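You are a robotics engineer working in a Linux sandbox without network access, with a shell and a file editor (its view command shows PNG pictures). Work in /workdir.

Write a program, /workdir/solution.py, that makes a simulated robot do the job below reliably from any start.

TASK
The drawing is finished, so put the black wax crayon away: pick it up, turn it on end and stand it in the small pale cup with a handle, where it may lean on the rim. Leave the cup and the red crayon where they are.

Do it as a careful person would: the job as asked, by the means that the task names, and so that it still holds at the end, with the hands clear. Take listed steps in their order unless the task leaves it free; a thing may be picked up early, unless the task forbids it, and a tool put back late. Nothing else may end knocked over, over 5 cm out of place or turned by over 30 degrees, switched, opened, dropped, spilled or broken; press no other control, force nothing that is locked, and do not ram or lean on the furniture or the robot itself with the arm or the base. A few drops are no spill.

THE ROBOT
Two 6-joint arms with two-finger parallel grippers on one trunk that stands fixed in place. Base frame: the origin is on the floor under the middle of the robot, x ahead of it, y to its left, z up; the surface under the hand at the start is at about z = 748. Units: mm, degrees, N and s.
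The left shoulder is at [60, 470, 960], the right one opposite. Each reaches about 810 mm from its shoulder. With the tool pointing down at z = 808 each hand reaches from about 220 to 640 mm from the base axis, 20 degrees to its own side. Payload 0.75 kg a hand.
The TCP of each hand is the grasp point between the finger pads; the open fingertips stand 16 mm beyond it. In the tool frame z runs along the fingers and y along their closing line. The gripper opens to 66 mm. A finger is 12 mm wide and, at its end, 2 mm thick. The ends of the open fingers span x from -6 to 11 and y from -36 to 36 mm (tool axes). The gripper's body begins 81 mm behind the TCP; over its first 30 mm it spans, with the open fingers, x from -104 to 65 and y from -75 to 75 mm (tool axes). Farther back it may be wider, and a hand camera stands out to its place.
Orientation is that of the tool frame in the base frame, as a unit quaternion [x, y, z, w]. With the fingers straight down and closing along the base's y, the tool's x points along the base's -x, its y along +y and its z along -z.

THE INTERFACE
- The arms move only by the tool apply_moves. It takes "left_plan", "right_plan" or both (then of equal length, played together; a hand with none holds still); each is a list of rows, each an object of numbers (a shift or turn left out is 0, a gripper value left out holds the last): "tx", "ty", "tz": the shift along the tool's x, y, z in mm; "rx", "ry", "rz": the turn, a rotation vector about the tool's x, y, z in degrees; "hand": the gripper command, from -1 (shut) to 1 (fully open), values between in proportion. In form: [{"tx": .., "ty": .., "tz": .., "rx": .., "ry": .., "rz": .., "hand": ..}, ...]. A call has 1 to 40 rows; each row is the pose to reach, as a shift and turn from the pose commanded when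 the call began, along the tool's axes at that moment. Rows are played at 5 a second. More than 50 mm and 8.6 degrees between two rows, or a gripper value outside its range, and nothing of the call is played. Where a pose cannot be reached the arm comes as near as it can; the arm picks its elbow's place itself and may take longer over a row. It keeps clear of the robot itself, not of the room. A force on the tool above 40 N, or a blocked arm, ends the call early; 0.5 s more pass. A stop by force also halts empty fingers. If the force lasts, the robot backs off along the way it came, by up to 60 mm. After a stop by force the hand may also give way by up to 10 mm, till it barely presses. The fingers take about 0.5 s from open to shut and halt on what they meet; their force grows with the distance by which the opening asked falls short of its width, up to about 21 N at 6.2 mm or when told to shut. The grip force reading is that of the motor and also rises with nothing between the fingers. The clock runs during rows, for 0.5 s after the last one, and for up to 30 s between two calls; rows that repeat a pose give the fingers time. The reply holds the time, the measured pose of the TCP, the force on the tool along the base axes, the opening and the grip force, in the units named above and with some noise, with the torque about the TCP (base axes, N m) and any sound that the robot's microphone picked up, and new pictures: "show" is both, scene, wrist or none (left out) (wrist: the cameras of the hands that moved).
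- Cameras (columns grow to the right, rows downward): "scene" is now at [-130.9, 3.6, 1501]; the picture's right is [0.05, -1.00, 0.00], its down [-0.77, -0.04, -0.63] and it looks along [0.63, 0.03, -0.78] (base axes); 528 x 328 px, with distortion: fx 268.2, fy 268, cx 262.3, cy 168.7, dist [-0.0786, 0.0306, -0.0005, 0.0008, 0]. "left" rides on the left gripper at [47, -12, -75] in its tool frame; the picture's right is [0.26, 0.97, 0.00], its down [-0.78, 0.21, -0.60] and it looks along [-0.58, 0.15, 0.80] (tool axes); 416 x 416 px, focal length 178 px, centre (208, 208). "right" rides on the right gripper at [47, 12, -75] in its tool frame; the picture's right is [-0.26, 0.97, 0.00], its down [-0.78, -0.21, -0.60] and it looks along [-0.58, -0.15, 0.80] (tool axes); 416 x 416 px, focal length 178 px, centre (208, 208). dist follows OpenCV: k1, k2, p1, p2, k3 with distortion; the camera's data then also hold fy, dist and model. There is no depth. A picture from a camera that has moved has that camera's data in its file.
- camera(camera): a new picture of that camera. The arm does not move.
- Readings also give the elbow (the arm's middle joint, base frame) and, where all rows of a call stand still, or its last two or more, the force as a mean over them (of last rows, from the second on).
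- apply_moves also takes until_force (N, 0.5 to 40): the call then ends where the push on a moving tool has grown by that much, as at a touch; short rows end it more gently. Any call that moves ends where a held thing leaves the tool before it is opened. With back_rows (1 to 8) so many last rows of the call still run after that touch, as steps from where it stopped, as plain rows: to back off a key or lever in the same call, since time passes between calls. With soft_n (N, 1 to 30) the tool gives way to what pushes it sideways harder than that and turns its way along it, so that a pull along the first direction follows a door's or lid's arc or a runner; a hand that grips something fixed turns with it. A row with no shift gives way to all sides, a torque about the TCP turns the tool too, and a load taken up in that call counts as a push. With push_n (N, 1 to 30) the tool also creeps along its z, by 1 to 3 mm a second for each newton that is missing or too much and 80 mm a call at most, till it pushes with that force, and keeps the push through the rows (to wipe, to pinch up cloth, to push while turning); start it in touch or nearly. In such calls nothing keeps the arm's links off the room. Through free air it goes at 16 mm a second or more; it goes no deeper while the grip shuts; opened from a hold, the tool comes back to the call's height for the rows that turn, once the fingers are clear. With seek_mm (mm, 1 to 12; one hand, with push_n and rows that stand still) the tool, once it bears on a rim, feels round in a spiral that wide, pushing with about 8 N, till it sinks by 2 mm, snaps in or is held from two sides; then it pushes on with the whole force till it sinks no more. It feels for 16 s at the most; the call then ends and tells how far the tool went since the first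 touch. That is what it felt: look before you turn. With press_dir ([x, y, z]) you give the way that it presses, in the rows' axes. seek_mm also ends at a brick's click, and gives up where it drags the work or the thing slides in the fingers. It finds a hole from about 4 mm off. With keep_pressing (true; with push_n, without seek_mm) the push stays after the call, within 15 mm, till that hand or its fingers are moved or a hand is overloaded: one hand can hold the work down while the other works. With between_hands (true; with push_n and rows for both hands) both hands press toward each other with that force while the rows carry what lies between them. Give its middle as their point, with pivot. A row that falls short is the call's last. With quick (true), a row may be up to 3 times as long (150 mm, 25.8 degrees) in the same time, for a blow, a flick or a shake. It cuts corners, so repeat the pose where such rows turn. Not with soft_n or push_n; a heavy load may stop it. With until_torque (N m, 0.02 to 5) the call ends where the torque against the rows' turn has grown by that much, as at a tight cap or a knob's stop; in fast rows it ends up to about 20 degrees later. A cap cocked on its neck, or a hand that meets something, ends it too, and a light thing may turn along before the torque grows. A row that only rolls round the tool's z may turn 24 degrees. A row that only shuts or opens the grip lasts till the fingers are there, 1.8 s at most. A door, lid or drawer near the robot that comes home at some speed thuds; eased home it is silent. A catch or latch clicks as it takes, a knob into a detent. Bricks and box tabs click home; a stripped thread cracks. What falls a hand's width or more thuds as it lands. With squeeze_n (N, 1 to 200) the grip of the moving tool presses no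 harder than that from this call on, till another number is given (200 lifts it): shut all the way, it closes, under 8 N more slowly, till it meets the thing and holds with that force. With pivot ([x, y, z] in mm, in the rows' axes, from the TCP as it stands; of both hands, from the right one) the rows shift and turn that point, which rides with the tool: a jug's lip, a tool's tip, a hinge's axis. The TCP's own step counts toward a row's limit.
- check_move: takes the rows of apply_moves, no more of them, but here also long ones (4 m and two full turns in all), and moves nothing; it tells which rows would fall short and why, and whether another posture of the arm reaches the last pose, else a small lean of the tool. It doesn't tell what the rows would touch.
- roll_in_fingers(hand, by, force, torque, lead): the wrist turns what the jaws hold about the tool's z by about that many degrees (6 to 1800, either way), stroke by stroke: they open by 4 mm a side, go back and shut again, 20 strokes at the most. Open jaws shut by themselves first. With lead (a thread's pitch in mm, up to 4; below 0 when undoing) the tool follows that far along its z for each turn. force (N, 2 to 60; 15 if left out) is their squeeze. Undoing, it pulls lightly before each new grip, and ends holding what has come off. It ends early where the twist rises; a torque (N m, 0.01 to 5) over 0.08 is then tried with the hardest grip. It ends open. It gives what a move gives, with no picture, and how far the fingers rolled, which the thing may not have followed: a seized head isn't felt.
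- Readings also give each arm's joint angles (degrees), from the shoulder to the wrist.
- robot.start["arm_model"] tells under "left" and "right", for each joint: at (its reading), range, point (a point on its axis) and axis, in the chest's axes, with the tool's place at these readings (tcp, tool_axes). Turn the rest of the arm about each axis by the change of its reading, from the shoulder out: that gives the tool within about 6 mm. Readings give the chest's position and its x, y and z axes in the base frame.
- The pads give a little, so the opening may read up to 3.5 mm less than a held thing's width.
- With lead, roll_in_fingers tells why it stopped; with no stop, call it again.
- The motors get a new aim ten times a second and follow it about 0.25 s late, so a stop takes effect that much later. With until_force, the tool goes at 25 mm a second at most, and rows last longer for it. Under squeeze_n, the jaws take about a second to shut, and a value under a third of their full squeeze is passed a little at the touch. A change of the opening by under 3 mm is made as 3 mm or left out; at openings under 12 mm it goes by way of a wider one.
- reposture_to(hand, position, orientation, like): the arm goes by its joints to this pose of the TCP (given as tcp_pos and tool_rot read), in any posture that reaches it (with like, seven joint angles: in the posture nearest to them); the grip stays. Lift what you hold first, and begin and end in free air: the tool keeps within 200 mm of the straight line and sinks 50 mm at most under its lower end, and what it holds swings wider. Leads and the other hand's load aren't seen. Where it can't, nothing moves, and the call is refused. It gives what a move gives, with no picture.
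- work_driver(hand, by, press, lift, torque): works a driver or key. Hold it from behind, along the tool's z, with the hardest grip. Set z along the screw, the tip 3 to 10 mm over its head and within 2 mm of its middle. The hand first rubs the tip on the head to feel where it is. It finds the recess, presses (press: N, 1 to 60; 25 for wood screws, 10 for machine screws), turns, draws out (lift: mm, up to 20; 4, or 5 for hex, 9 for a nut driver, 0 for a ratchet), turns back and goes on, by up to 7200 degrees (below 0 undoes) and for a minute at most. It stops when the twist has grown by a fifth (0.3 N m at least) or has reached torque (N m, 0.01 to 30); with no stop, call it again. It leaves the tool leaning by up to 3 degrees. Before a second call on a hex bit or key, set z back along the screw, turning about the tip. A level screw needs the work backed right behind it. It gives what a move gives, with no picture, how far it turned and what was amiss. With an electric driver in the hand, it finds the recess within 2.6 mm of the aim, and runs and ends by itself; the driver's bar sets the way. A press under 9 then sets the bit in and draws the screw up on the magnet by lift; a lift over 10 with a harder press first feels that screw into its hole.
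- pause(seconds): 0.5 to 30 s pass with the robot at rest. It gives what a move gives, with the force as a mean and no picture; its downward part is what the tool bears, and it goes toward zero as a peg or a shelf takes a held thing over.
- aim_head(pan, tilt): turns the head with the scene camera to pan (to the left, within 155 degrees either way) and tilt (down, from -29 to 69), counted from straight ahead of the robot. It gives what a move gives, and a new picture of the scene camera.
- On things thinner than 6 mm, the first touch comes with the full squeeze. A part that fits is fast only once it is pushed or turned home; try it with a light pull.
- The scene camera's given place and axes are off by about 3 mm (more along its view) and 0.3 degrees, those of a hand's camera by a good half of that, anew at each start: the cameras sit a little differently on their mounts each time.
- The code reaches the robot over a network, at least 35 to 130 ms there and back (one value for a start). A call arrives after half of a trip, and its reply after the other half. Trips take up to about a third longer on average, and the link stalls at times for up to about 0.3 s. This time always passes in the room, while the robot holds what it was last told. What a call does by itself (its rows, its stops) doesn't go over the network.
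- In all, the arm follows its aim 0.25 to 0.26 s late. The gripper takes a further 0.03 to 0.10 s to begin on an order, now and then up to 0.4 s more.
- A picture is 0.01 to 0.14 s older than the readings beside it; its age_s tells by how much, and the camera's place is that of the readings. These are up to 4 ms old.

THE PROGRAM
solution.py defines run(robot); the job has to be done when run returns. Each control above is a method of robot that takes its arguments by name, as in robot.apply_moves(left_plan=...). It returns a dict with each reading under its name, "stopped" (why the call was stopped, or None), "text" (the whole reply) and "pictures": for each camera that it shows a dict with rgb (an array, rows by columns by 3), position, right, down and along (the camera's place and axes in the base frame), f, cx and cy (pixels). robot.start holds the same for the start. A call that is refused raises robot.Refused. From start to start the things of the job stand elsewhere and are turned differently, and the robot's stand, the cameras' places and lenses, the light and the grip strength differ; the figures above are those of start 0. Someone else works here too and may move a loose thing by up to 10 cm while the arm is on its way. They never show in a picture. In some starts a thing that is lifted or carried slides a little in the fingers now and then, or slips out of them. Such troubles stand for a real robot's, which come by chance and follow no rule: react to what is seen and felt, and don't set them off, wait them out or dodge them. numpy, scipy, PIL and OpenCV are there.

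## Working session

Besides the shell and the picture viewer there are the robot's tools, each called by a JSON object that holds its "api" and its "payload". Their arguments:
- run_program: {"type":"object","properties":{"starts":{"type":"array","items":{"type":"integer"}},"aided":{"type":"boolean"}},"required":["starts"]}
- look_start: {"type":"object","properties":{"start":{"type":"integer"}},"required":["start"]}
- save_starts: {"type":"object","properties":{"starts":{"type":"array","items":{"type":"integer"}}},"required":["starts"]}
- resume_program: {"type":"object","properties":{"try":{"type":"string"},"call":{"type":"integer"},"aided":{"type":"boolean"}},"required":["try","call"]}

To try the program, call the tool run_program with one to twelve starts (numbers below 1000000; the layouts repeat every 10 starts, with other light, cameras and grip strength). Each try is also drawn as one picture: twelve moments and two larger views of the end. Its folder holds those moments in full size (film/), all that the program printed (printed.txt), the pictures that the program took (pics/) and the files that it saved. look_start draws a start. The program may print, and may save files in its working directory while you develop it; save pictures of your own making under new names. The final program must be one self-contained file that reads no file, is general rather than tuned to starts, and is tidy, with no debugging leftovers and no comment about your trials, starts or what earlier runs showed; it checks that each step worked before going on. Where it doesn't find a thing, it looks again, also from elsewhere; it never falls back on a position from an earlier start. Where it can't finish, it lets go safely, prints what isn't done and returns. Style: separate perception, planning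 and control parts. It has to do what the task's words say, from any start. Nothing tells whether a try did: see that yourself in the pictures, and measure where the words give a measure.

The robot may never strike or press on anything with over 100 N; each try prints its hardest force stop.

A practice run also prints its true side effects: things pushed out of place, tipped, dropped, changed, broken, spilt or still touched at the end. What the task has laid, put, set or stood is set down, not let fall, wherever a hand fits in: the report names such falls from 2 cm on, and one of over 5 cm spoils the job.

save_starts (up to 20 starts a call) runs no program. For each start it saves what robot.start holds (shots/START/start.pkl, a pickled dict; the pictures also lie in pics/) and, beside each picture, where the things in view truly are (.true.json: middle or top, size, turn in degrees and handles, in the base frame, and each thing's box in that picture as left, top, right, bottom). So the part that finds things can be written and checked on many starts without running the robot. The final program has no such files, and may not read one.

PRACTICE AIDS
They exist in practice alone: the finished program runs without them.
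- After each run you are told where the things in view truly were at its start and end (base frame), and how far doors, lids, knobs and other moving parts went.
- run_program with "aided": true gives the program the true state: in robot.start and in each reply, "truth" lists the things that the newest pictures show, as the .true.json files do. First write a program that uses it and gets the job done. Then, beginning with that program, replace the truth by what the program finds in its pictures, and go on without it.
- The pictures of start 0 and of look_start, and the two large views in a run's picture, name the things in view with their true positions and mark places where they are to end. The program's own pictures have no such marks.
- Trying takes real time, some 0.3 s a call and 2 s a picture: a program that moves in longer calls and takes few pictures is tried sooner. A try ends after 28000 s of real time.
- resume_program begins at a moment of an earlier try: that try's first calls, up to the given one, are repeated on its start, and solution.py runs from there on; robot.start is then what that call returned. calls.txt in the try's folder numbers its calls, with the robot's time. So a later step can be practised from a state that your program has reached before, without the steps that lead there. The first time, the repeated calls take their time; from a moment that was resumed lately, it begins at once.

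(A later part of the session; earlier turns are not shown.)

View /workdir/runs/029_start205/film.png

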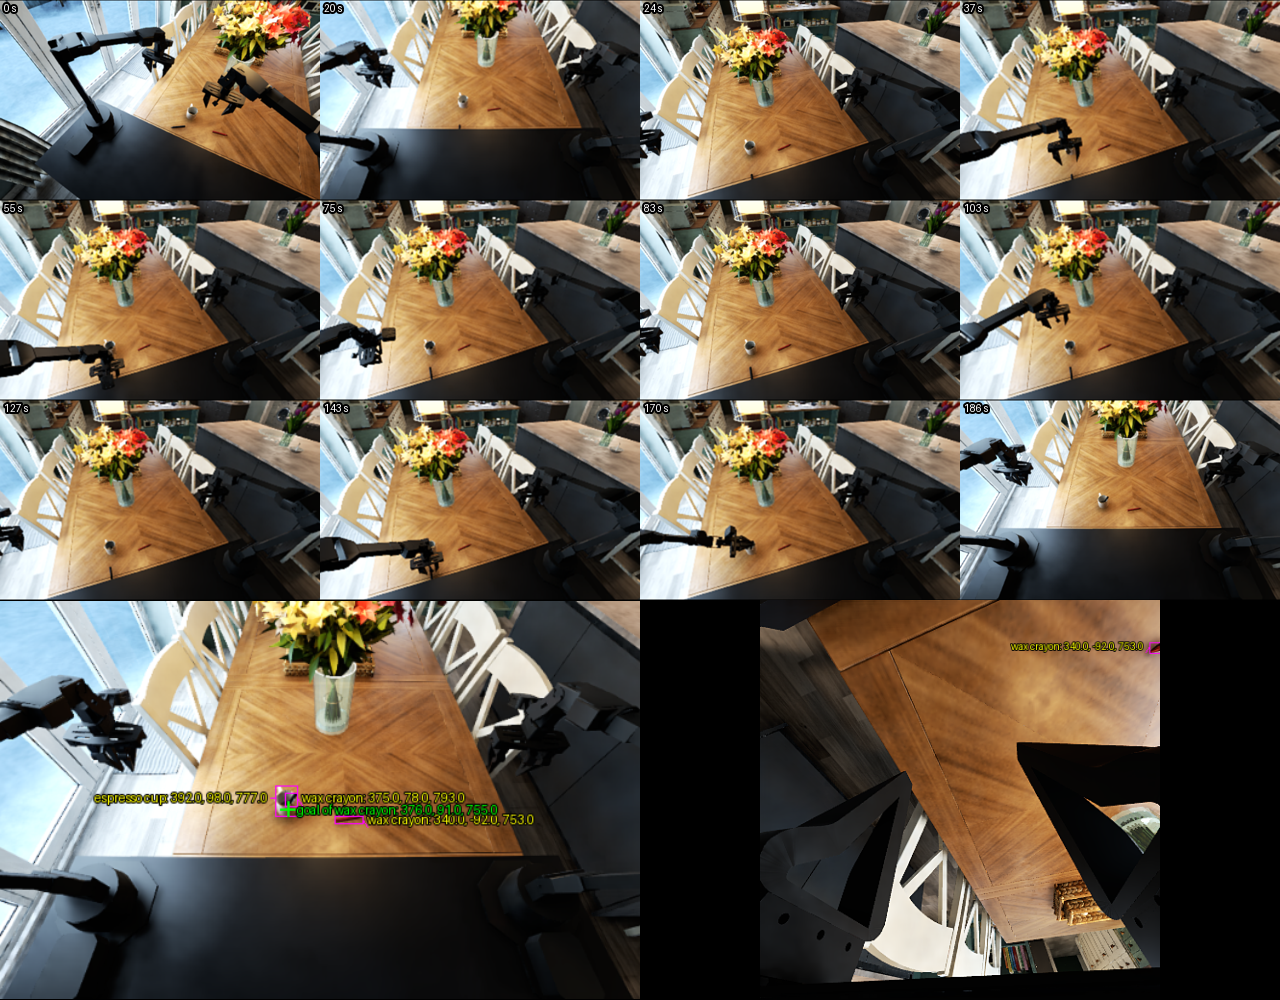

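```bash
cd /workdir && ls dev && cat dev/final.sh dev/build.sh && wc -l dev/p*.py && cat dev/p0_head.py dev/p1_see.py
```

```text
build.sh
e1.py
e2.py
e3.py
e4.py
e5.py
e6.py
final.sh
lib0.py
logs.py
mk.sh
mont.py
new_track.py
p0_head.py
p1_see.py
p1_see_v010.py
p1_see_v020.py
p1_see_v021.py
p1_see_v024.py
p1_see_v028.py
p2_plan.py
p2_plan_old.py
p2_plan_v010.py
p2_plan_v013.py
p2_plan_v020.py
p2_plan_v021.py
p2_plan_v024.py
p2_plan_v028.py
p3_act.py
p3_act_v010.py
p3_act_v013.py
p3_act_v020.py
p3_act_v021.py
p3_act_v024.py
p3_act_v028.py
p8_collect.py
p8_drag.py
p8_hooks.py
p8_hooks2.py
p9_dev.py
stub.py
t_205.py
t_59.py
t_base.py
t_collect.py
t_cover.py
t_cr.py
t_cup.py
t_cup2.py
t_cups.py
t_data.py
t_dbg.py
t_deck.py
t_edge.py
t_end.py
t_false.py
t_false2.py
t_feat.py
t_fing.py
t_free.py
t_hand.py
t_hand1.py
t_hand2.py
t_in.py
t_in2.py
t_in3.py
t_in4.py
t_lag.py
t_len.py
t_len2.py
t_log.py
t_mc.py
t_mc2.py
t_mc3.py
t_miss.py
t_moves.py
t_neg.py
t_off.py
t_one.py
t_plan.py
t_red.py
t_s13.py
t_scene.py
t_scout.py
t_scout2.py
t_seek.py
t_seek2.py
t_survey.py
t_tab.py
t_tr.py
t_track.py
t_track2.py
t_tune.py
t_vis.py
t_w.py
t_z.py
cd /workdir; cat dev/p0_head.py dev/p1_see.py dev/p2_plan.py dev/p3_act.py > solution.py; python3 -c "import solution"
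cd /workdir; cat dev/p0_head.py dev/p1_see.py dev/p2_plan.py dev/p3_act.py dev/p9_dev.py > solution.py; python3 -c "import solution"
    62 dev/p0_head.py
   443 dev/p1_see.py
   376 dev/p1_see_v010.py
   386 dev/p1_see_v020.py
   388 dev/p1_see_v021.py
   389 dev/p1_see_v024.py
   432 dev/p1_see_v028.py
   424 dev/p2_plan.py
   250 dev/p2_plan_old.py
   346 dev/p2_plan_v010.py
   362 dev/p2_plan_v013.py
   370 dev/p2_plan_v020.py
   374 dev/p2_plan_v021.py
   404 dev/p2_plan_v024.py
   407 dev/p2_plan_v028.py
   425 dev/p3_act.py
   343 dev/p3_act_v010.py
   372 dev/p3_act_v013.py
   382 dev/p3_act_v020.py
   393 dev/p3_act_v021.py
   403 dev/p3_act_v024.py
   403 dev/p3_act_v028.py
     7 dev/p8_collect.py
    19 dev/p8_drag.py
    45 dev/p8_hooks.py
    45 dev/p8_hooks2.py
    48 dev/p9_dev.py
  8298 total
"""Stand the black wax crayon in the espresso cup.

The crayon is pinched near one end with the hand leaning, turned on end by
swinging the hand over, and lowered into the cup under the hand's camera.

Perception finds the things in pictures, planning chooses poses and paths, and
control moves the arms and checks each step. Units are mm, degrees and N, in
the base frame unless stated otherwise.
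"""
from contextlib import suppress
from dataclasses import dataclass, replace
from functools import cache, cached_property

import cv2
import numpy as np
from scipy import ndimage, optimize
from scipy.spatial.transform import Rotation

UP = np.array([0.0, 0.0, 1.0])
TABLE_Z = 748.0
DECK_FRONT_X, DECK_BOTTOM_Z, DECK_TOP_Z = 175.0, 790.0, 835.0   # the plate that carries the arms

CRAYON_LENGTH, CRAYON_RADIUS = 83.0, 5.5
CUP_HEIGHT, CUP_DEPTH, CUP_RADIUS, CUP_HANDLE_REACH = 58.0, 50.0, 30.0, 66.0

FULL_OPENING = 66.0
FINGER_END = 16.0                           # beyond the TCP
FINGER_HALF_WIDTH = 6.0


def unit(vector):
    return vector / np.linalg.norm(vector, axis=-1, keepdims=True)


def level(heading):
    """The level unit vector that points along a heading."""
    angle = np.radians(heading)
    return np.stack([np.cos(angle), np.sin(angle), np.zeros_like(angle)], -1)


def ring(radius, step):
    """Points on a level circle round the origin, that many degrees apart."""
    return radius * level(np.arange(0.0, 360.0, step))


def heading_of(vector):
    return np.degrees(np.arctan2(vector[..., 1], vector[..., 0]))


def wrap(angle):
    """The same angle between -180 and 180."""
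    return (angle + 180.0) % 360.0 - 180.0


def axis_turn(old, new):
    """The smaller turn between two headings of a thing whose ends count alike."""
    return wrap(2 * (new - old)) / 2


def grid(*ranges):
    """Every combination of values from the ranges, one to a row."""
    return np.stack(np.meshgrid(*ranges, indexing="ij"), -1).reshape(-1, len(ranges))


# ---------------------------------------------------------------- perception

TABLE_AREA = ((150.0, 625.0), (-560.0, 560.0))      # x and y ranges in which things are sought
RIM_RINGS = ((29.3, 1.5), (25.7, 1.0))              # radius, and depth under the cup's top
HANDLE_LINE = ((50, 10), (57, 14), (60, 22), (57, 31))      # likewise
CUP_FOOT_ROUNDING = 12.0
CRAYON_OUTLINE = np.array(      # blunt end, flank and point on one side: along and across, then the outward normal
    [(-41.5, across, -1.0, 0.0) for across in (0.8, 2.4)]
    + [(ahead, 4.5, 0.0, 1.0) for ahead in np.linspace(-39.0, 27.0, 12)]
    + [(41.5 - 3.0 * back, 0.5 + back, 0.32, 0.95) for back in (0.8, 1.6, 2.4, 3.2)])


@dataclass
class Crayon:
    """A crayon that lies on the table."""
    centre: np.ndarray
    heading: float

    @property
    def ends(self):
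        half = level(self.heading) * CRAYON_LENGTH / 2
        return self.centre - half, self.centre + half

    def is_near(self, other, distance, angle):
        turn = axis_turn(self.heading, other.heading)
        return np.linalg.norm(self.centre - other.centre) < distance and abs(turn) < angle


@dataclass
class Cup:
    """The middle of the cup's top, its axis, and its handle's heading where that is known."""
    rim: np.ndarray
    axis: np.ndarray
    handle: float = None


@dataclass
class Layout:
    """The cup and the black crayon (None while not found), and the crayons that are to stay put."""
    cup: Cup
    crayon: Crayon
    others: list


class View:
    """A picture with its camera."""

    def __init__(self, picture):
        self.rgb = np.asarray(picture["rgb"], np.float32) / 255.0
        self.position = np.asarray(picture["position"], float)
        self.axes = np.array([picture["right"], picture["down"], picture["along"]], float)
        self.focal = np.array([picture["f"], picture.get("fy", picture["f"])], float)
        self.centre = np.array([picture["cx"], picture["cy"]], float) - 0.5
        self.dist = np.asarray(picture.get("dist", np.zeros(5)), float)
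        self.hidden = np.zeros(self.rgb.shape[:2], bool)
        self.brightness = cv2.GaussianBlur(self.rgb[..., 0], (0, 0), 0.6)

    def project(self, points):
        """The pixels at which the points appear."""
        seen = (points - self.position) @ self.axes.T
        flat = np.clip(seen[..., :2] / np.maximum(seen[..., 2:], 1.0), -20.0, 20.0)
        if self.dist.any():
            k1, k2, p1, p2, k3 = self.dist
            x, y = flat[..., 0], flat[..., 1]
            r2 = np.minimum(x * x + y * y, 2.0)
            gain = 1 + r2 * (k1 + r2 * (k2 + r2 * k3))
            flat = np.stack([x * gain + 2 * p1 * x * y + p2 * (r2 + 2 * x * x),
                             y * gain + 2 * p2 * x * y + p1 * (r2 + 2 * y * y)], -1)
        return flat * self.focal + self.centre

    def rays(self, pixels):
        flat = (np.reshape(pixels, (-1, 1, 2)) - self.centre) / self.focal
        flat = cv2.undistortPoints(flat, np.eye(3), self.dist)[:, 0]
        return np.c_[flat, np.ones(len(flat))] @ self.axes

    def on_level(self, pixels, z):
        """The points at that height which appear at the pixels."""
        rays = self.rays(pixels)
        return self.position + rays * (z - self.position[2]) / np.minimum(rays[:, 2:], -1e-3)

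    def sample(self, image, points, outside=np.nan):
        """The values of a one-channel image where the points appear."""
        pixels = self.project(points)
        return ndimage.map_coordinates(image, [pixels[..., 1], pixels[..., 0]], order=1, cval=outside)

    def hide(self, points, border=3):
        """Marks what lies behind the convex hull of the points as unseen."""
        hull = cv2.convexHull(np.round(self.project(points)).astype(np.int32))
        mask = np.zeros(self.hidden.shape, np.uint8)
        cv2.fillConvexPoly(mask, hull, 1)
        cv2.polylines(mask, [hull], True, 1, 2 * border)
        self.hidden |= mask > 0

    @property
    def warmth(self):
        """How orange each pixel is: high on the wood, low on the cup."""
        red, blue = self.rgb[..., 0], self.rgb[..., 2]
        return (red - blue) / (red + blue + 0.08)

    @cached_property
    def lightness(self):
        """On a log scale: low on the black crayon, also where it shines; higher on the wood and the cup."""
        tint = cv2.GaussianBlur(self.rgb[..., 0] - 0.6 * self.rgb[..., 2], (0, 0), 0.7)
        return np.where(self.hidden, np.nan, np.log(np.maximum(tint, 0.0) + 0.03))

    def darkening(self, points, outward):
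        """How clearly the picture turns darker across each outline, from -1 to 1."""
        inside, outside = (self.sample(self.lightness, points + way * outward) for way in (-1, 1))
        return np.nan_to_num(np.tanh(outside - inside)).mean(-1)


def best_apart(points, scores, distance, count):
    """The best points, each at least that distance from the better ones."""
    chosen = []
    scores = scores.copy()
    while len(chosen) < count and np.isfinite(scores).any():
        chosen.append(points[np.argmax(scores)])
        scores[np.linalg.norm(points - chosen[-1], axis=1) < distance] = -np.inf
    return chosen


def polish(misfit, values, steps, *arguments):
    """The result of a search for the least misfit near the values, begun with those steps."""
    simplex = values + np.r_[[0.0 * steps], np.diag(steps)]
    return optimize.minimize(misfit, values, arguments, "Nelder-Mead",
                             options=dict(initial_simplex=simplex, xatol=0.15, fatol=1e-3))


def finger_hulls(opening):
    """Convex parts that cover the two fingers, in the tool frame."""
    blade = [(-6, 0, 16), (6, 0, 16), (-6, 2, 16), (6, 2, 16),
             (-15, 0, -48), (16, 0, -48), (-15, 26, -27), (16, 26, -27)]
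    root = [(x, y, z) for x in (-15, 18)
            for y, z in ((2, -48), (18, -28), (34, -28), (44, -48), (44, -72), (6, -72))]
    return [(np.array(part, float) + (0, opening / 2, 0)) * (1, side, 1)
            for part in (blade, root) for side in (-1, 1)]


def crayon_blobs(view):
    """The patches of the table that a black or a red crayon may cover in the head's view, as two lists."""
    across = 2 * CRAYON_RADIUS * view.focal[0] / (view.position[2] - TABLE_Z)       # in pixels
    smooth = cv2.GaussianBlur(view.rgb, (0, 0), 0.7)
    red, green = smooth[..., 0], smooth[..., 1]
    kernel = np.ones((2 * int(1.2 * across + 3) + 1,) * 2, np.uint8)

    def against_surroundings(channel):
        return channel / (cv2.morphologyEx(channel, cv2.MORPH_CLOSE, kernel) + 0.01)

    warm = view.warmth > max(0.3 * np.quantile(view.warmth, 0.9), 0.07)
    wood_level = np.median(np.r_[red[warm & (red > 0.25)], 1.0])
    wood = red > np.where(warm, 0.3, 0.9) * wood_level      # glare takes its colour
    hue = (green + 0.03) / (red + 0.03)
    is_red = (against_surroundings(hue) < 0.75) & (hue < 0.58) & (red > 0.3 * wood_level)
    is_dark = (against_surroundings(red) < 0.55) | (red < 0.3 * wood_level)
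    return (lying_sticks(view, is_dark, (red - green < 0.28 * wood_level) & ~is_red, wood, 0.35),
            lying_sticks(view, is_red, red - green > 0.22 * wood_level, wood, 0.6))


def lying_sticks(view, mask, colour, wood, size_slack):
    """The blobs of a mask with a crayon's shape, that colour and lighter wood around, as points on the table.

    size_slack is the share by which a blob's length may differ from a crayon's.
    """
    labels, _ = ndimage.label(mask, np.ones((3, 3)))
    sizes = np.bincount(labels.ravel())
    sizes[np.r_[labels[0], labels[-1], labels[:, 0], labels[:, -1]]] = 0       # cut off by the picture's edge
    found = []
    for index in np.flatnonzero((sizes >= 15) & (sizes < 1000)):
        blob = labels == index
        points = view.on_level(np.argwhere(blob)[:, ::-1], TABLE_Z + CRAYON_RADIUS)
        middle, along, ahead = long_axis(points)
        length, width = np.ptp(ahead), np.sqrt(12) * np.std((points - middle) @ np.cross(UP, along))
        inside = all(low < value < high for value, (low, high) in zip(middle, TABLE_AREA))
        if not (inside and abs(length / CRAYON_LENGTH - 1) < size_slack and 4.0 < width < 0.3 * length):
            continue
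        around = ndimage.binary_dilation(blob, iterations=5) & ~ndimage.binary_dilation(blob, iterations=2)
        lighter_wood = wood & (view.rgb[..., 1] > 1.5 * np.median(view.rgb[blob, 1]))
        if colour[blob].mean() > 0.5 and lighter_wood[around].mean() > 0.6:
            found.append(points)
    return found


def long_axis(points):
    """The points' middle, their main direction, and their places along it."""
    middle = points.mean(0)
    along = np.linalg.svd(points - middle, full_matrices=False)[2][0]
    return middle, along, (points - middle) @ along


def crayon_at(points, eye):
    """The crayon that covers these points of the table, and its apparent length."""
    middle, along, ahead = long_axis(points)
    aside = (points - middle) @ np.cross(UP, along)
    ends = np.array([ahead.min(), ahead.max()])
    widths = [np.ptp(aside[np.abs(ahead - end) < 0.08 * np.ptp(ahead)]) for end in ends]
    blunt = int(np.argmax(widths))      # this end's face, seen at a slant, adds to the length
    ray = middle + ends[blunt] * along - eye
    ends[blunt] -= np.sign(ends[blunt]) * min(CRAYON_RADIUS * abs(ray @ along / ray[2]), 4.0)
    return Crayon(middle + ends.mean() * along, float(heading_of(along))), np.ptp(ends)


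def find_crayons(view):
    """The black crayons (the one of the truest length first) and the red ones in the head's view."""
    black, red = ([crayon_at(points, view.position) for points in sticks] for sticks in crayon_blobs(view))
    black.sort(key=lambda found: abs(found[1] - CRAYON_LENGTH))
    return [crayon for crayon, _ in black], [crayon for crayon, _ in red]


def crayon_fit(view, centres, headings, gap):
    """How well the view bears out each of the lying crayons, on its one side and on its other.

    The picture is compared that far inside and outside the outline.
    """
    ahead, aside, out_ahead, out_aside = CRAYON_OUTLINE.T[..., None]
    along = level(headings)[:, None]
    on_axis = centres[:, None] + ahead * along
    sight = on_axis - view.position
    across = np.cross(along, sight)
    slant = np.abs((sight * along).sum(-1, keepdims=True)) / np.linalg.norm(across, axis=-1, keepdims=True)
    end_face = 4.0 * slant * (out_aside == 0)       # seen at a slant, it adds to the length
    across = np.array([unit(across), -unit(across)])
    return view.darkening(on_axis + aside * across - end_face * along,
                          gap * (out_ahead * along + out_aside * across))


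def track_crayon(view, guess, reach, turn):
    """The black crayon within that reach and turn of a guess, as a hand's camera sees it, or None."""
    sight = guess.centre - view.position
    pixel = np.linalg.norm(sight) / view.focal[0]
    frame = np.array([level(guess.heading), level(guess.heading + 90.0), unit(sight)])

    def placed(values):
        return guess.centre + values[..., :3] @ frame, guess.heading + values[..., 3]

    def misfit(values, gap):
        centres, headings = placed(values[None])
        off_table = (centres[0, 2] - TABLE_Z - CRAYON_RADIUS) / 10.0
        return 0.03 * off_table ** 2 - crayon_fit(view, centres, headings, gap).mean()

    fits = []
    for way in (0.0, 180.0):
        tries = grid(np.arange(-reach, reach + 1.0, 6.0), np.arange(-reach, reach + 1.0, 2.5), [0.0],
                     way + np.arange(-turn, turn + 1.0, 3.0))
        values = tries[np.argmax(crayon_fit(view, *placed(tries), 3.5).min(0))]
        for gap, size in ((3.0, 3.0), (1.2 * pixel, 1.5)):
            fit = polish(misfit, values, size * np.array([1.0, 0.5, 2.0, 0.7]), gap)
            values = fit.x
        fits.append(fit)
    values = min(fits, key=lambda fit: fit.fun).x
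    crayon = Crayon(*placed(values))
    clear = crayon_fit(view, *placed(values[None]), max(2.5, 1.8 * pixel)).min() > 0.55
    return crayon if clear and crayon.is_near(guess, reach, turn) else None


def seek_crayon(view):
    """What may be the black crayon in a hand's view of the table, also where it touches something dark."""
    places = grid(*(np.arange(low, high, 4.0) for low, high in TABLE_AREA), [TABLE_Z + CRAYON_RADIUS])
    dip = view.darkening(places[:, None] + ring(8.0, 30.0), ring(8.0, 30.0))
    tries = grid(np.argsort(-dip)[:300], np.arange(0, 180, 6))
    centres, headings = places[tries[:, 0]], tries[:, 1].astype(float)
    scores = crayon_fit(view, centres, headings, 4.0).min(0)
    guesses = (Crayon(row[:3], row[3]) for row in best_apart(np.c_[centres, headings], scores, 40.0, 3))
    return list(filter(None, (track_crayon(view, guess, 24.0, 9.0) for guess in guesses)))


def stick_profile(view, start, direction, distances):
    """The brightness along a line in space, and on the darker side of a crayon lying on that line."""
    points = start + distances[:, None] * direction
    aside = unit(np.cross(direction, start - view.position))

    def darkest(offsets):
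        return np.min([view.sample(view.brightness, points + offset * aside) for offset in offsets], 0)

    return darkest((-2.0, -1.0, 0.0, 1.0, 2.0)), darkest((-10.0, 10.0))


def free_length(view, pinch, direction):
    """How far a held crayon is seen to stand out from the pinch, or None."""
    distances = np.arange(18.0, CRAYON_LENGTH + 10.0, 0.5)
    on, beside = stick_profile(view, pinch, direction, distances)
    black = np.quantile(on[:40], 0.4)
    contrast = np.nan_to_num(beside - black)
    present = np.nan_to_num(1.0 - 2.0 * np.clip((on - black) / np.maximum(contrast, 0.05), 0, 1))
    evidence = np.cumsum(present * np.clip(contrast / 0.15, 0, 1))
    last = int(np.argmax(evidence))
    ends_in_view = evidence[last] - evidence[last:].min() > 2.0
    return distances[last] if black < 0.35 and evidence[last] > 8.0 and ends_in_view else None


class Edges:
    """How strongly a view shows an edge at each pixel and in each direction."""

    DIRECTIONS = 12
    UNSEEN = 0.22

    def __init__(self, view, spread):
        self.view = view
        image = cv2.GaussianBlur(np.sqrt(view.rgb + 0.02), (0, 0), 0.7)
        gx, gy = (cv2.Sobel(image, cv2.CV_32F, *order, scale=0.125) for order in ((1, 0), (0, 1)))
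        xx, xy, yy = ((a * b).sum(-1) for a, b in ((gx, gx), (gx, gy), (gy, gy)))
        layers = []
        for angle in np.linspace(0, np.pi, self.DIRECTIONS + 1):
            cos, sin = float(np.cos(angle)), float(np.sin(angle))
            along = np.maximum(cos * cos * xx + 2 * cos * sin * xy + sin * sin * yy, 0)
            strength = np.maximum(np.sqrt(np.maximum(xx + yy - along, 0)) - 1.5 * np.sqrt(along), 0)
            layer = np.where(view.hidden, np.float32(self.UNSEEN), strength / (strength + 0.025))
            layers.append(cv2.GaussianBlur(layer, (0, 0), spread))
        self.layers = np.array(layers)

    def along(self, points, tangents):
        """The strength, from 0 to 1, of edges that run along the tangents where the points appear."""
        pixels = self.view.project(points)
        step = self.view.project(points + tangents) - pixels
        layer = np.arctan2(step[..., 1], step[..., 0]) % np.pi * self.DIRECTIONS / np.pi
        return ndimage.map_coordinates(self.layers, [layer, pixels[..., 1], pixels[..., 0]],
                                       order=1, cval=self.UNSEEN)


def cup_contours(rims, axis, eye, count):
    """Points and tangents on the rim's two rings (first) and on the outline of each cup."""
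    to_eye = eye - rims
    flat = to_eye - np.outer(to_eye @ axis, axis)
    near = unit(flat)[:, None]
    aside = np.cross(axis, near)
    rims = rims[:, None]

    def spokes(angles):
        cos, sin = np.cos(angles)[..., None], np.sin(angles)[..., None]
        return cos * near + sin * aside, cos * aside - sin * near

    outward, round_about = spokes(np.linspace(0, 2 * np.pi, count, endpoint=False)[None])
    points = [rims + radius * outward - depth * axis for radius, depth in RIM_RINGS]
    tangents = [round_about] * len(RIM_RINGS)

    flank = np.arccos(np.minimum(CUP_RADIUS / np.linalg.norm(flat, axis=1), 1.0))[:, None]
    depths = np.linspace(8.0, CUP_HEIGHT - CUP_FOOT_ROUNDING, count // 4)[:, None]
    for side in (-1, 1):
        points.append(rims + CUP_RADIUS * spokes(side * flank)[0] - depths * axis)
        tangents.append(np.broadcast_to(axis, points[-1].shape))

    outward, round_about = spokes(flank * np.linspace(-0.85, 0.85, count // 3))
    core = rims + (CUP_RADIUS - CUP_FOOT_ROUNDING) * outward - (CUP_HEIGHT - CUP_FOOT_ROUNDING) * axis
    points.append(core + CUP_FOOT_ROUNDING * unit(np.cross(round_about, eye - core)))
    tangents.append(round_about)
    return np.concatenate(points, 1), np.concatenate(tangents, 1)


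def cup_fit(edges, rims, axis, count):
    """How well the edges bear out a cup at each of the rims."""
    return edges.along(*cup_contours(rims, axis, edges.view.position, count)).mean(1)


def find_cups(view):
    """What may be the cup: pale things amid the wood that have its outline, the likeliest first."""
    places = grid(*(np.arange(low + 30, high - 30, 5.0) for low, high in TABLE_AREA), [TABLE_Z + CUP_HEIGHT])
    circle = ring(1.0, 30.0)
    mouth, surroundings = np.r_[16 * circle[::2], 8 * circle[1::4]], 62 * circle - 40 * UP

    def against_table(image):
        on_table = view.sample(np.where(view.hidden, np.nan, image), places - CUP_HEIGHT * UP)
        return image / max(np.quantile(np.r_[on_table[np.isfinite(on_table)], 0.0], 0.6), 0.1)

    warmth, orange = against_table(view.warmth), against_table(view.rgb[..., 0] - view.rgb[..., 2])
    warmth[view.hidden] = 1.0
    edges = Edges(view, 0.6)

    def score(rims):
        pale = 1.0 - view.sample(warmth, rims[:, None] + mouth, 1.0).mean(1)
        amid_wood = np.quantile(view.sample(orange, rims[:, None] + surroundings, 0.0), 0.5, axis=1)
        scores = np.clip(pale / 0.45, 0.0, 1.0) * np.clip(amid_wood / 0.35, 0.0, 1.0)
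        likely = scores > 0.2
        scores[likely] *= cup_fit(edges, rims[likely], UP, 24)
        return scores * likely

    nearby = grid(np.arange(-4.0, 5.0), np.arange(-4.0, 5.0), [0.0])
    rims = np.concatenate([rim + nearby for rim in best_apart(places, score(places), 15.0, 8)])
    scores = score(rims)
    scores[scores < 0.22] = -np.inf
    return [Cup(rim, UP, handle_heading(view, rim)) for rim in best_apart(rims, scores, 40.0, 3)]


def handle_heading(view, rim):
    """Where a pale arc stands out from the wood beside the cup, or None."""
    headings = np.arange(0.0, 360.0, 5.0)

    def arcs(image, turn):
        return np.stack([view.sample(image, rim + radius * level(headings + turn) - depth * UP, 0.0)
                         for radius, depth in HANDLE_LINE], 1).mean(1)

    blue = view.rgb[..., 2] - 0.4 * view.rgb[..., 0]
    contrast = arcs(blue, 0.0) - np.maximum(arcs(blue, -16.0), arcs(blue, 16.0))
    best = np.argmax(contrast)
    rival = contrast[np.abs(wrap(headings - headings[best])) > 30].max()
    return headings[best] if contrast[best] > 0.03 + 1.5 * max(rival, 0.0) else None


def track_cup(view, guess, reach):
    """The cup within reach of a guess, seen from close by, or None."""
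    toward = unit(guess.rim - view.position)
    distance = np.linalg.norm(guess.rim - view.position)
    aside = unit(np.cross(toward, UP))
    step = 2.5 * distance / view.focal[0]
    sideways = np.arange(-reach, reach + step, step)
    offsets = grid(sideways, sideways, np.linspace(-0.6, 0.6, 2 * int(reach / 10) + 3) * reach)
    rims = guess.rim + offsets @ np.array([aside, np.cross(aside, toward), toward])
    coarse, fine = Edges(view, 2.0), Edges(view, 0.8)

    def cup_at(values):
        return values[:3], unit(guess.axis + np.r_[values[3:], 0.0] / 40.0)

    def misfit(values, edges):
        rim, axis = cup_at(values)
        strayed = np.sum(np.square((rim - guess.rim) / reach)) + np.sum(np.square((axis - UP) / 0.1))
        return 0.006 * strayed - cup_fit(edges, rim[None], axis, 48)[0]

    fits = []
    for rim in best_apart(rims, cup_fit(coarse, rims, guess.axis, 16), 6.0, 5):
        values = np.r_[rim, 0.0, 0.0]
        for edges, size in ((coarse, 3.0), (fine, 1.5)):
            fit = polish(misfit, values, np.full(5, size), edges)
            values = fit.x
        fits.append(fit)
    rim, axis = cup_at(min(fits, key=lambda fit: fit.fun).x)

    points, tangents = (part[0, :96] for part in cup_contours(rim[None], axis, view.position, 48))
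    seen = view.sample(view.hidden.astype(np.float32), points, 1.0) < 0.5
    support = fine.along(points, tangents)[seen]
    if seen.mean() < 0.3 or support.mean() < 0.36 or np.quantile(support, 0.25) < 0.2:
        return None
    return replace(guess, rim=rim, axis=axis)


def stands_in_cup(view, cup):
    """Whether both flanks of a black stick are seen to rise out of the cup's mouth."""
    feet = cup.rim - CUP_DEPTH * cup.axis + np.r_[ring(0.0, 360.0), ring(19.0, 30.0)]
    passages = cup.rim + np.concatenate([ring(radius, 6.0) for radius in (2.0, 6.0, 10.5, 15.0, 19.5)])[:, None]
    along = unit(passages - feet)[..., None, :]
    on_axis = passages[..., None, :] + np.arange(-8.0, 17.0, 3.0)[:, None] * along
    across = unit(np.cross(along, on_axis - view.position))
    flanks = [view.darkening(on_axis + 4.5 * side * across, 2.0 * side * across) for side in (-1, 1)]
    return bool(np.minimum(*flanks).max() > 0.4)
```

```bash
cd /workdir && cat dev/p2_plan.py
```

```text
# ------------------------------------------------------------------ planning

GRIP_INSET = 15.0           # crayon left sticking out behind the pinch
PICK_TILT = 28.0            # of the hand on the table, where there is room for it
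PICK_OPENING, RELEASE_OPENING = 40.0, 22.0
RAKE_GAP = 16.0             # between the fingertips and the crayon's axis, before the stroke
STROKE_LENGTHS, STROKE_TILTS = (40.0, 75.0), (-35.0, -25.0, -12.0, 0.0, 15.0)
LOOK_DISTANCE = 95.0
HAND_CAMERA = np.array([47.0, 0.0, -75.0])      # in the tool frame
PASSAGE_OFFSET = 13.0       # of the crayon from the middle of the cup's mouth, away from the hand
INSERTION_STAGES = {        # the crayon's end over the rim, short of its place in the cup, and aside from it
    "afar": (24, 80, 35), "beside": (20, 35, 0), "over": (12, 0, 0), "inside": (-15, 0, 0), "deep": (-35, 0, 0)}
FLATTEST_TILT = -67.0       # at which the fingers still clear the cup's rim
TRAVEL_HEIGHTS = TABLE_Z + np.array([100.0, 135.0, 175.0, 240.0])
SAFE_Y = 320.0              # farther to either side, a crayon that slips may miss the table
CHAIRS_X, CHAIRS_Y = 540.0, 280.0               # chair backs may stand beyond both, on either side
FLOWERS_X, FLOWERS_Z = (680.0, 565.0), (930.0, 1130.0)      # the front of the vase, and of the blooms over it


def tool_axes(heading, tilt):
    """Axes of a tool whose x lies over heading and whose fingers swing by tilt toward it."""
    ahead = level(heading)
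    sin, cos = np.sin(np.radians(tilt))[..., None], np.cos(np.radians(tilt))[..., None]
    x, z = cos * ahead + sin * UP, sin * ahead - cos * UP
    return np.stack([x, np.cross(z, x), z], -1)


@dataclass
class Pose:
    """A pose of the TCP with the fingers' closing line level."""
    position: np.ndarray
    heading: float
    tilt: float

    @property
    def axes(self):
        return tool_axes(self.heading, self.tilt)

    def shifted(self, shift):
        return replace(self, position=self.position + shift)

    def raised_to(self, z):
        return self.shifted(UP * max(z - self.position[2], 0.0))

    def following(self, old, new):
        """The pose that stands to a new sighting of the crayon as this one does to the old."""
        turn = axis_turn(old.heading, new.heading)
        offset = Rotation.from_euler("z", turn, degrees=True).apply(self.position - old.centre)
        return Pose(new.centre + offset, self.heading + turn, self.tilt)

    def is_like(self, other):
        return (np.linalg.norm(self.position - other.position) < 20.0
                and abs(wrap(self.heading - other.heading)) < 15.0 and abs(self.tilt - other.tilt) < 4.0)

    def as_row(self):
        return np.r_[self.position, self.heading, self.tilt]


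@dataclass
class Hold:
    """The crayon in the fingers: where it is pinched and where its free end is, in the tool frame."""
    pinch: np.ndarray
    end: np.ndarray

    @classmethod
    def as_picked(cls, tilt):
        """The hold on a crayon taken from the table by a hand with that tilt."""
        pinch = fingertip_corner(tilt) + CRAYON_RADIUS * tool_axes(0.0, tilt)[2]
        return cls(pinch, pinch + (CRAYON_LENGTH - GRIP_INSET) * tool_axes(0.0, tilt)[0])

    @property
    def length(self):
        return np.linalg.norm(self.end - self.pinch)

    @property
    def direction(self):
        return unit(self.end - self.pinch)

    @property
    def pitch(self):
        """The crayon's angle from the tool's x toward the fingertips."""
        return np.degrees(np.arctan2(self.direction[2], self.direction[0]))

    def as_seen(self, eye, length):
        """The hold whose free end the eye sees in line with the point that far out along this one.

        Sliding and turning look alike from there. They share a gain in length;
        a loss is mostly put down to turning, since the crayon doesn't slide uphill.
        """
        eye = eye * (1.0, 0.0, 1.0)
        ray = unit(self.pinch + length * self.direction - eye)
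        nearest = eye + ((self.pinch - eye) @ ray) * ray
        free = self.length + max(0.5 * (length - self.length), -4.0)
        beyond = np.sqrt(max(free ** 2 - np.sum((nearest - self.pinch) ** 2), 0.0))
        return replace(self, end=nearest + beyond * ray)

    def outline(self):
        return np.concatenate([end + 7.5 * np.r_[np.eye(3), -np.eye(3)] for end in (self.pinch, self.end)])


@dataclass
class Stroke:
    """A move of the fingertips along the table, toward the hand's heading, that takes the crayon into the open."""
    length: float
    pinched: bool
    outcome: Crayon


def fingertip_corner(tilt):
    """The corner of the fingertips that meets the table first, in the tool frame."""
    return np.array([-FINGER_HALF_WIDTH * np.sign(tilt), 0.0, FINGER_END])


def grasp_pose(crayon, heading, tilt, offset=GRIP_INSET - CRAYON_LENGTH / 2):
    """The pose that pinches a lying crayon that far ahead of its middle, as seen along the heading."""
    ahead = level(crayon.heading) * np.sign(level(crayon.heading) @ level(heading))
    pinch = crayon.centre + offset * ahead
    return Pose(pinch - tool_axes(heading, tilt) @ Hold.as_picked(tilt).pinch, heading, tilt)


def rake_pose(crayon, heading, tilt):
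    """The pose with both fingertips on the table behind a crayon, to draw it along the heading."""
    spot = crayon.centre - RAKE_GAP * level(heading) - CRAYON_RADIUS * UP
    return Pose(spot - tool_axes(heading, tilt) @ np.array([0.0, 0.0, FINGER_END + 3.0]), heading, tilt)


def look_pose(pose):
    """A pose over one on the table, from which the hand's camera sees the crayon there."""
    return pose.shifted(-LOOK_DISTANCE * tool_axes(pose.heading, pose.tilt - 6.0)[:, 2])


def insertion_pose(cup, hold, heading, tilt):
    """The pose in which the held crayon stands on the cup's floor, just short of the rim that it is to lean on."""
    axes = tool_axes(heading, tilt)
    down = axes @ hold.direction
    passage = cup.rim - PASSAGE_OFFSET * level(heading)
    return Pose(passage + CUP_DEPTH * down / -(down @ cup.axis) - axes @ hold.end, heading, tilt)


def insertion_stages(cup, insertion):
    """The poses that lead to an insertion, in order and by name."""
    back = level(insertion.heading)
    aside = np.cross(UP, back) * np.sign(np.cross(UP, back)[0])
    return {name: insertion.shifted((CUP_DEPTH + over) * cup.axis + short * back + off * aside)
            for name, (over, short, off) in INSERTION_STAGES.items()}


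def retreat_poses(insertion):
    """The way out of the cup: straight up until the fingertips are clear of the rim, then back."""
    return [insertion.shifted(25.0 * UP), insertion.shifted(30.0 * UP - 45.0 * insertion.axes[:, 2])]


def park_pose(shoulder):
    """A pose that leaves the table open to the head's camera and to the other arm."""
    return Pose(np.array([320.0, 0.92 * shoulder[1], 1000.0]), 180.0, 0.0)


def scouting_poses(shoulder):
    """Poses from which the hand's camera sees the arm's half of the table, also under the deck."""
    side = np.sign(shoulder[1])
    return [Pose(np.array([x, side * y, 930.0]), side * heading, tilt) for x, y, heading, tilt in
            ((400, 120, -90, 30), (450, 120, 0, 30), (450, 240, 0, 30), (400, 300, 0, 15))]


def sample_path(poses, step=30.0, turn=6.0):
    """Rows (x, y, z, heading, tilt) along straight legs through the poses."""
    keys = [pose.as_row() for pose in poses]
    rows = [keys[0]]
    for start, end in zip(keys, keys[1:]):
        change = end - start
        count = int(np.ceil(max(np.linalg.norm(change[:3]) / step, np.hypot(*change[3:]) / turn)))
        rows += [start + change * (i + 1) / count for i in range(count)]
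    return np.array(rows)


class Kinematics:
    """Closed-form inverse kinematics of an arm, with the elbow up and the wrist bent down."""

    def __init__(self, model, chest):
        points = np.array(model["point"])
        upper_arm = points[3] - points[1]
        self.shoulder = points[1] + chest
        self.upper = np.linalg.norm(upper_arm)
        self.fore = np.linalg.norm(points[5] - points[3])
        self.hand = np.linalg.norm(model["tcp"] - points[5])
        outward = np.cross(model["axis"][1], UP)
        self.kink = np.degrees(np.arctan2(upper_arm @ outward, upper_arm[2])) - model["at"][1]
        self.limits = np.delete(np.array(model["range"], float), 2, axis=0)
        self.limits[2, 0] = self.kink + 14.0    # short of full stretch
        self.limits[4, 0] = 6.0                 # short of a straight wrist

    def solve(self, positions, axes):
        """Joint angles, wrist points and elbow points for a series of tool poses."""
        tool_x, tool_z = axes[..., 0], axes[..., 2]
        wrist = positions - self.hand * tool_z
        span = wrist - self.shoulder
        length = np.linalg.norm(span, axis=-1)
        swing = heading_of(span)
        bend = np.arccos(np.clip((length ** 2 - self.upper ** 2 - self.fore ** 2)
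                                 / (2 * self.upper * self.fore), -1, 1))
        lift = np.arccos(span[:, 2] / length) - np.arctan2(
            self.fore * np.sin(bend), self.upper + self.fore * np.cos(bend))
        elbow = self.shoulder + self.upper * (np.sin(lift)[:, None] * level(swing) + np.cos(lift)[:, None] * UP)
        forearm = unit(wrist - elbow)
        side = level(swing + 90.0)
        pitch = np.arccos(np.clip((forearm * tool_z).sum(-1), -1, 1))
        roll = np.arctan2((tool_z * side).sum(-1), (tool_z * np.cross(side, forearm)).sum(-1))
        hinge = unit(np.cross(forearm, tool_z) + 1e-9 * side)
        spin = np.arctan2((tool_x * hinge).sum(-1), (tool_x * np.cross(hinge, tool_z)).sum(-1))
        joints = np.c_[swing, np.degrees(lift) - self.kink, np.degrees(bend) + self.kink,
                       np.degrees(np.c_[roll, pitch, spin])]
        return joints, wrist, elbow

    def margin(self, joints):
        """Degrees left to the nearest joint limit; negative where a joint would have to jump.

        The elbow's count half, as a nearly stretched arm is hard to steer.
        """
        if len(joints) > 1 and np.abs(np.diff(joints, axis=0)).max() > 30.0:
            return -90.0
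        return min(((joints - self.limits[:, 0]) * (1, 1, 0.5, 1, 1, 1)).min(), (self.limits[:, 1] - joints).min())


def hand_outline(opening, hold):
    """Points on the fingers and what they hold (first) and on the gripper's body, in the tool frame."""
    sections = ((FINGER_END, (-6, 6), 2), (0, (-8, 10), 11), (-28, (-12, 16), 30), (-55, (-15, 18), 44))
    fingers = [(x, side * (opening / 2 + thickness), z)
               for z, edges, thickness in sections for x in edges for side in (-1, 1)]
    if hold is not None:
        fingers += [hold.end + 8.0 * hold.direction, (hold.end + hold.pinch) / 2]
    rail = grid((-36, 0, 36), np.linspace(-75, 75, 7), (-81, -111))
    camera = grid((35, 65), (-25, 0, 25), (-62, -100))
    rear = grid((-104, -70), (-38, 0, 38), (-81, -140))
    return np.array(fingers, float), np.r_[rail, camera, rear]


def box_distance(sideways, upward):
    """Distance to a solid, from how far a point lies beyond its side and over its top."""
    return np.hypot(np.maximum(sideways, 0), np.maximum(upward, 0)) + np.minimum(np.maximum(sideways, upward), 0)


def segment_distance(points, start, end):
    along = np.clip((points - start) @ (end - start) / np.sum((end - start) ** 2), 0, 1)
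    return np.linalg.norm(points - start - along[..., None] * (end - start), axis=-1)


def furniture_distance(points):
    """How far the points are from the robot's deck, the chairs and the flowers."""
    x, y, z = np.moveaxis(points, -1, 0)
    return np.min([box_distance(x - DECK_FRONT_X, np.maximum(z - DECK_TOP_Z, DECK_BOTTOM_Z - z)),
                   box_distance(CHAIRS_X - x, CHAIRS_Y - np.abs(y)),
                   np.interp(z, FLOWERS_Z, FLOWERS_X) - x], 0)


def ranked(options):
    """The feasible ones of the (cost, ...) options, the cheapest first."""
    return sorted((option for option in options if np.isfinite(option[0])), key=lambda option: option[0])


class Planner:
    """Chooses poses and paths for one arm among the things of a layout."""

    def __init__(self, kinematics, layout, tried=()):
        self.kinematics, self.layout, self.tried = kinematics, layout, tried

    def staleness(self, pose):
        """A cost for a pose that has been tried already, so that a new try goes another way."""
        return 5.0 * sum(pose.is_like(other) for other in self.tried)

    def thing_distance(self, points, with_cup=True):
        """How far the points are from the furniture and from the things that are to stay where they are."""
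        distances = [furniture_distance(points)]
        distances += [segment_distance(points, *other.ends) - CRAYON_RADIUS for other in self.layout.others]
        cup = self.layout.cup
        if with_cup and cup is not None:
            flat = points[..., :2] - cup.rim[:2]
            beside = np.linalg.norm(flat, axis=-1) - (CUP_HANDLE_REACH if cup.handle is None else CUP_RADIUS)
            if cup.handle is not None:
                handle_end = (CUP_HANDLE_REACH - 8) * level(cup.handle)[:2]
                beside = np.minimum(beside, segment_distance(flat, np.zeros(2), handle_end) - 10)
            distances.append(box_distance(beside, points[..., 2] - TABLE_Z - CUP_HEIGHT))
        return np.min(distances, 0)

    def strain(self, poses, opening, hold=None, into_cup=False, room=34.0):
        """A cost for going through the poses that grows as room runs out; inf where there is none."""
        rows = sample_path(poses)
        positions, axes = rows[:, :3], tool_axes(rows[:, 3], rows[:, 4])
        joints, wrist, elbow = self.kinematics.solve(positions, axes)
        margin = self.kinematics.margin(joints)
        if margin < 2.0:
            return np.inf
        fingers, body = (positions[:, None] + np.einsum("nij,kj->nki", axes, points)
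                         for points in hand_outline(opening, hold))
        links = np.stack([wrist + share * (end - wrist) for end, share in
                          ((positions, 0.25), (elbow, 0.0), (elbow, 0.25), (elbow, 0.5))], 1)
        gap = self.thing_distance(fingers, not into_cup).min() + 12.0
        if hold is not None:
            gap = min(gap, fingers[..., 2].min() - TABLE_Z)
        for points, radius in ((body, 0.0), (links, 50.0)):
            gap = min(gap, self.thing_distance(points).min() - radius, points[..., 2].min() - TABLE_Z - radius)
        if gap < 10.0:
            return np.inf
        return (max(0.0, 20.0 - margin) / 4.5) ** 2 + (7.0 * max(0.0, 1.0 - gap / room)) ** 2

    def closer_looks(self, crayon):
        """Poses from which the hand's camera sees a lying crayon from near by, as ranked (cost, pose)."""
        options = []
        for heading in np.arange(0.0, 360.0, 30.0):
            pose = look_pose(Pose(crayon.centre - 40.0 * level(heading), heading, PICK_TILT))
            sight_lines = np.linspace(pose.position + pose.axes @ HAND_CAMERA, np.linspace(*crayon.ends, 5), 30)
            blocked = (self.thing_distance(sight_lines).min(0) < 5.0).sum()
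            options.append((self.strain([pose], FULL_OPENING) + 3.0 * blocked + self.staleness(pose), pose))
        return ranked(options)

    def can_lift(self, crayon, grasp):
        """Whether the crayon rises from that grasp without catching on anything, such as the cup's handle."""
        lift = np.linspace(0.15, 1.0, 7)[:, None] * (look_pose(grasp).position - grasp.position)
        return self.thing_distance(np.linspace(*crayon.ends, 9)[:, None] + lift).min() > CRAYON_RADIUS

    def grasps(self, crayon):
        """Ways to pinch a lying crayon, as ranked (cost, pose)."""
        options = []
        for way in (0.0, 180.0):
            for tilt, tilt_cost in ((PICK_TILT, 0.0), (22.0, 1.0), (15.0, 4.0), (8.0, 9.0)):
                for skew in (0.0, -8.0, 8.0):
                    pose = grasp_pose(crayon, crayon.heading + way + skew, tilt)
                    cost = self.strain([look_pose(pose), pose.shifted(35 * UP), pose], PICK_OPENING)
                    if self.can_lift(crayon, pose):
                        options.append((cost + tilt_cost + abs(skew) / 3 + self.staleness(pose), pose))
        return ranked(options)

    def stroke_cost(self, pose, stroke):
        """The cost of coming down at a pose and making a stroke from there."""
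        if self.thing_distance(np.linspace(*stroke.outcome.ends, 5)).min() < 12.0:
            return np.inf
        poses = [look_pose(pose), pose.shifted(35 * UP), pose, pose.shifted(stroke.length * level(pose.heading))]
        return self.strain(poses, PICK_OPENING) + self.staleness(pose)

    def rakes(self, crayon):
        """Ways to roll a lying crayon sideways with the open fingers, as ranked (cost, pose, stroke)."""
        options = []
        for side, skew, length, tilt in grid((-90, 90), (-20, 0, 20), STROKE_LENGTHS, STROKE_TILTS):
            heading = crayon.heading + side + skew
            pose = rake_pose(crayon, heading, tilt)
            stroke = Stroke(length, False, Crayon(crayon.centre + (length - 5.0) * level(heading), heading + 90.0))
            options.append((self.stroke_cost(pose, stroke) + abs(skew) / 5, pose, stroke))
        return ranked(options)

    def drags(self, crayon):
        """Ways to pinch a lying crayon by one end and pull it out lengthwise, as ranked (cost, pose, stroke)."""
        options = []
        for way, end, length, tilt in grid((0, 180), (-1, 1), STROKE_LENGTHS, STROKE_TILTS):
            pose = grasp_pose(crayon, crayon.heading + way, tilt, end * CRAYON_LENGTH / 4)
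            outcome = replace(crayon, centre=crayon.centre + end * length * level(pose.heading))
            stroke = Stroke(end * length, True, outcome)
            options.append((self.stroke_cost(pose, stroke), pose, stroke))
        return ranked(options)

    def insertions(self, hold):
        """Ways to stand the held crayon in the cup, as ranked (cost, pose)."""
        cup = self.layout.cup
        options = []
        for heading in heading_of(self.kinematics.shoulder - cup.rim) + np.arange(-120.0, 121.0, 10.0):
            for lean, lean_cost in ((8.0, 0.0), (12.0, 0.7), (17.0, 2.0), (22.0, 4.0)):
                pose = insertion_pose(cup, hold, heading, max(hold.pitch - 90.0 + lean, FLATTEST_TILT))
                poses = [*insertion_stages(cup, pose).values(), pose]
                cost = self.strain(poses, RELEASE_OPENING, into_cup=True)
                edge_cost = max(abs(poses[0].position[1]) - SAFE_Y, 0.0) / 50.0
                options.append((cost + lean_cost + edge_cost + self.staleness(pose), pose))
        return ranked(options)

    def looks_into_cup(self):
        """Poses from which the hand's camera sees the cup's mouth at a slant, as ranked (cost, pose)."""
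        looks = ((cost, insertion_stages(self.layout.cup, pose)["afar"])
                 for cost, pose in self.insertions(Hold.as_picked(PICK_TILT)))
        return ranked((cost + self.staleness(pose), pose) for cost, pose in looks)

    def layings(self, hold):
        """Ways to lay the held crayon down in the open, within reach of both arms, as ranked (cost, pose)."""
        options = []
        for x, y, heading in grid((310.0, 360.0, 410.0), np.linspace(-150, 150, 7), np.linspace(90, 270, 5)):
            crayon = Crayon(np.array([x, y, TABLE_Z + CRAYON_RADIUS]), heading)
            pose = grasp_pose(crayon, heading, np.clip(hold.pitch, 8.0, PICK_TILT))
            if self.thing_distance(np.linspace(*crayon.ends, 5)).min() > 35.0:
                cost = self.strain([look_pose(pose), pose], PICK_OPENING)
                options.append((cost + np.hypot(x - 340.0, y) / 30.0, pose))
        return ranked(options)

    def route(self, start, goal, opening, hold=None):
        """Poses that lead from start up, across the table and down to goal, or None."""
        options = []
        for height, laps, inset in grid(TRAVEL_HEIGHTS, (0.0, -360.0, 360.0), (0.0, 0.3)):
            end = replace(goal, heading=start.heading + wrap(goal.heading - start.heading) + laps)
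            shift = inset * (end.position - start.position)
            crossing = [start.shifted(shift).raised_to(height), end.shifted(-shift).raised_to(height)]
            for tilt in (None, 0.0, start.tilt, goal.tilt):
                poses = [pose if tilt is None else replace(pose, tilt=tilt) for pose in crossing] + [end]
                length = len(sample_path([start, *poses], step=15.0))
                options.append((self.strain([start, *poses], opening, hold, room=60.0) + length / 4.0, poses))
        options = ranked(options)
        return options[0][1] if options else None


def ways_to_fetch(planners, crayon):
    """Ranked (cost, side, pose, stroke): grasps, whose stroke is None, and strokes that make room for one."""
    @cache
    def insertion_cost(side, tilt):
        return min([cost for cost, _ in planners[side].insertions(Hold.as_picked(tilt))], default=30.0)

    def grasps(lying):
        return ranked((cost + insertion_cost(side, pose.tilt), side, pose, None)
                      for side, planner in planners.items() for cost, pose in planner.grasps(lying))

    def least(options):
        return options[0][0] if options else 60.0

    options = grasps(crayon)
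    if least(options) > 15.0:
        options += [(12.0 + cost + least(grasps(stroke.outcome)), side, pose, stroke)
                    for side, planner in planners.items()
                    for cost, pose, stroke in planner.rakes(crayon)[:12] + planner.drags(crayon)[:6]]
    return ranked(options)
```

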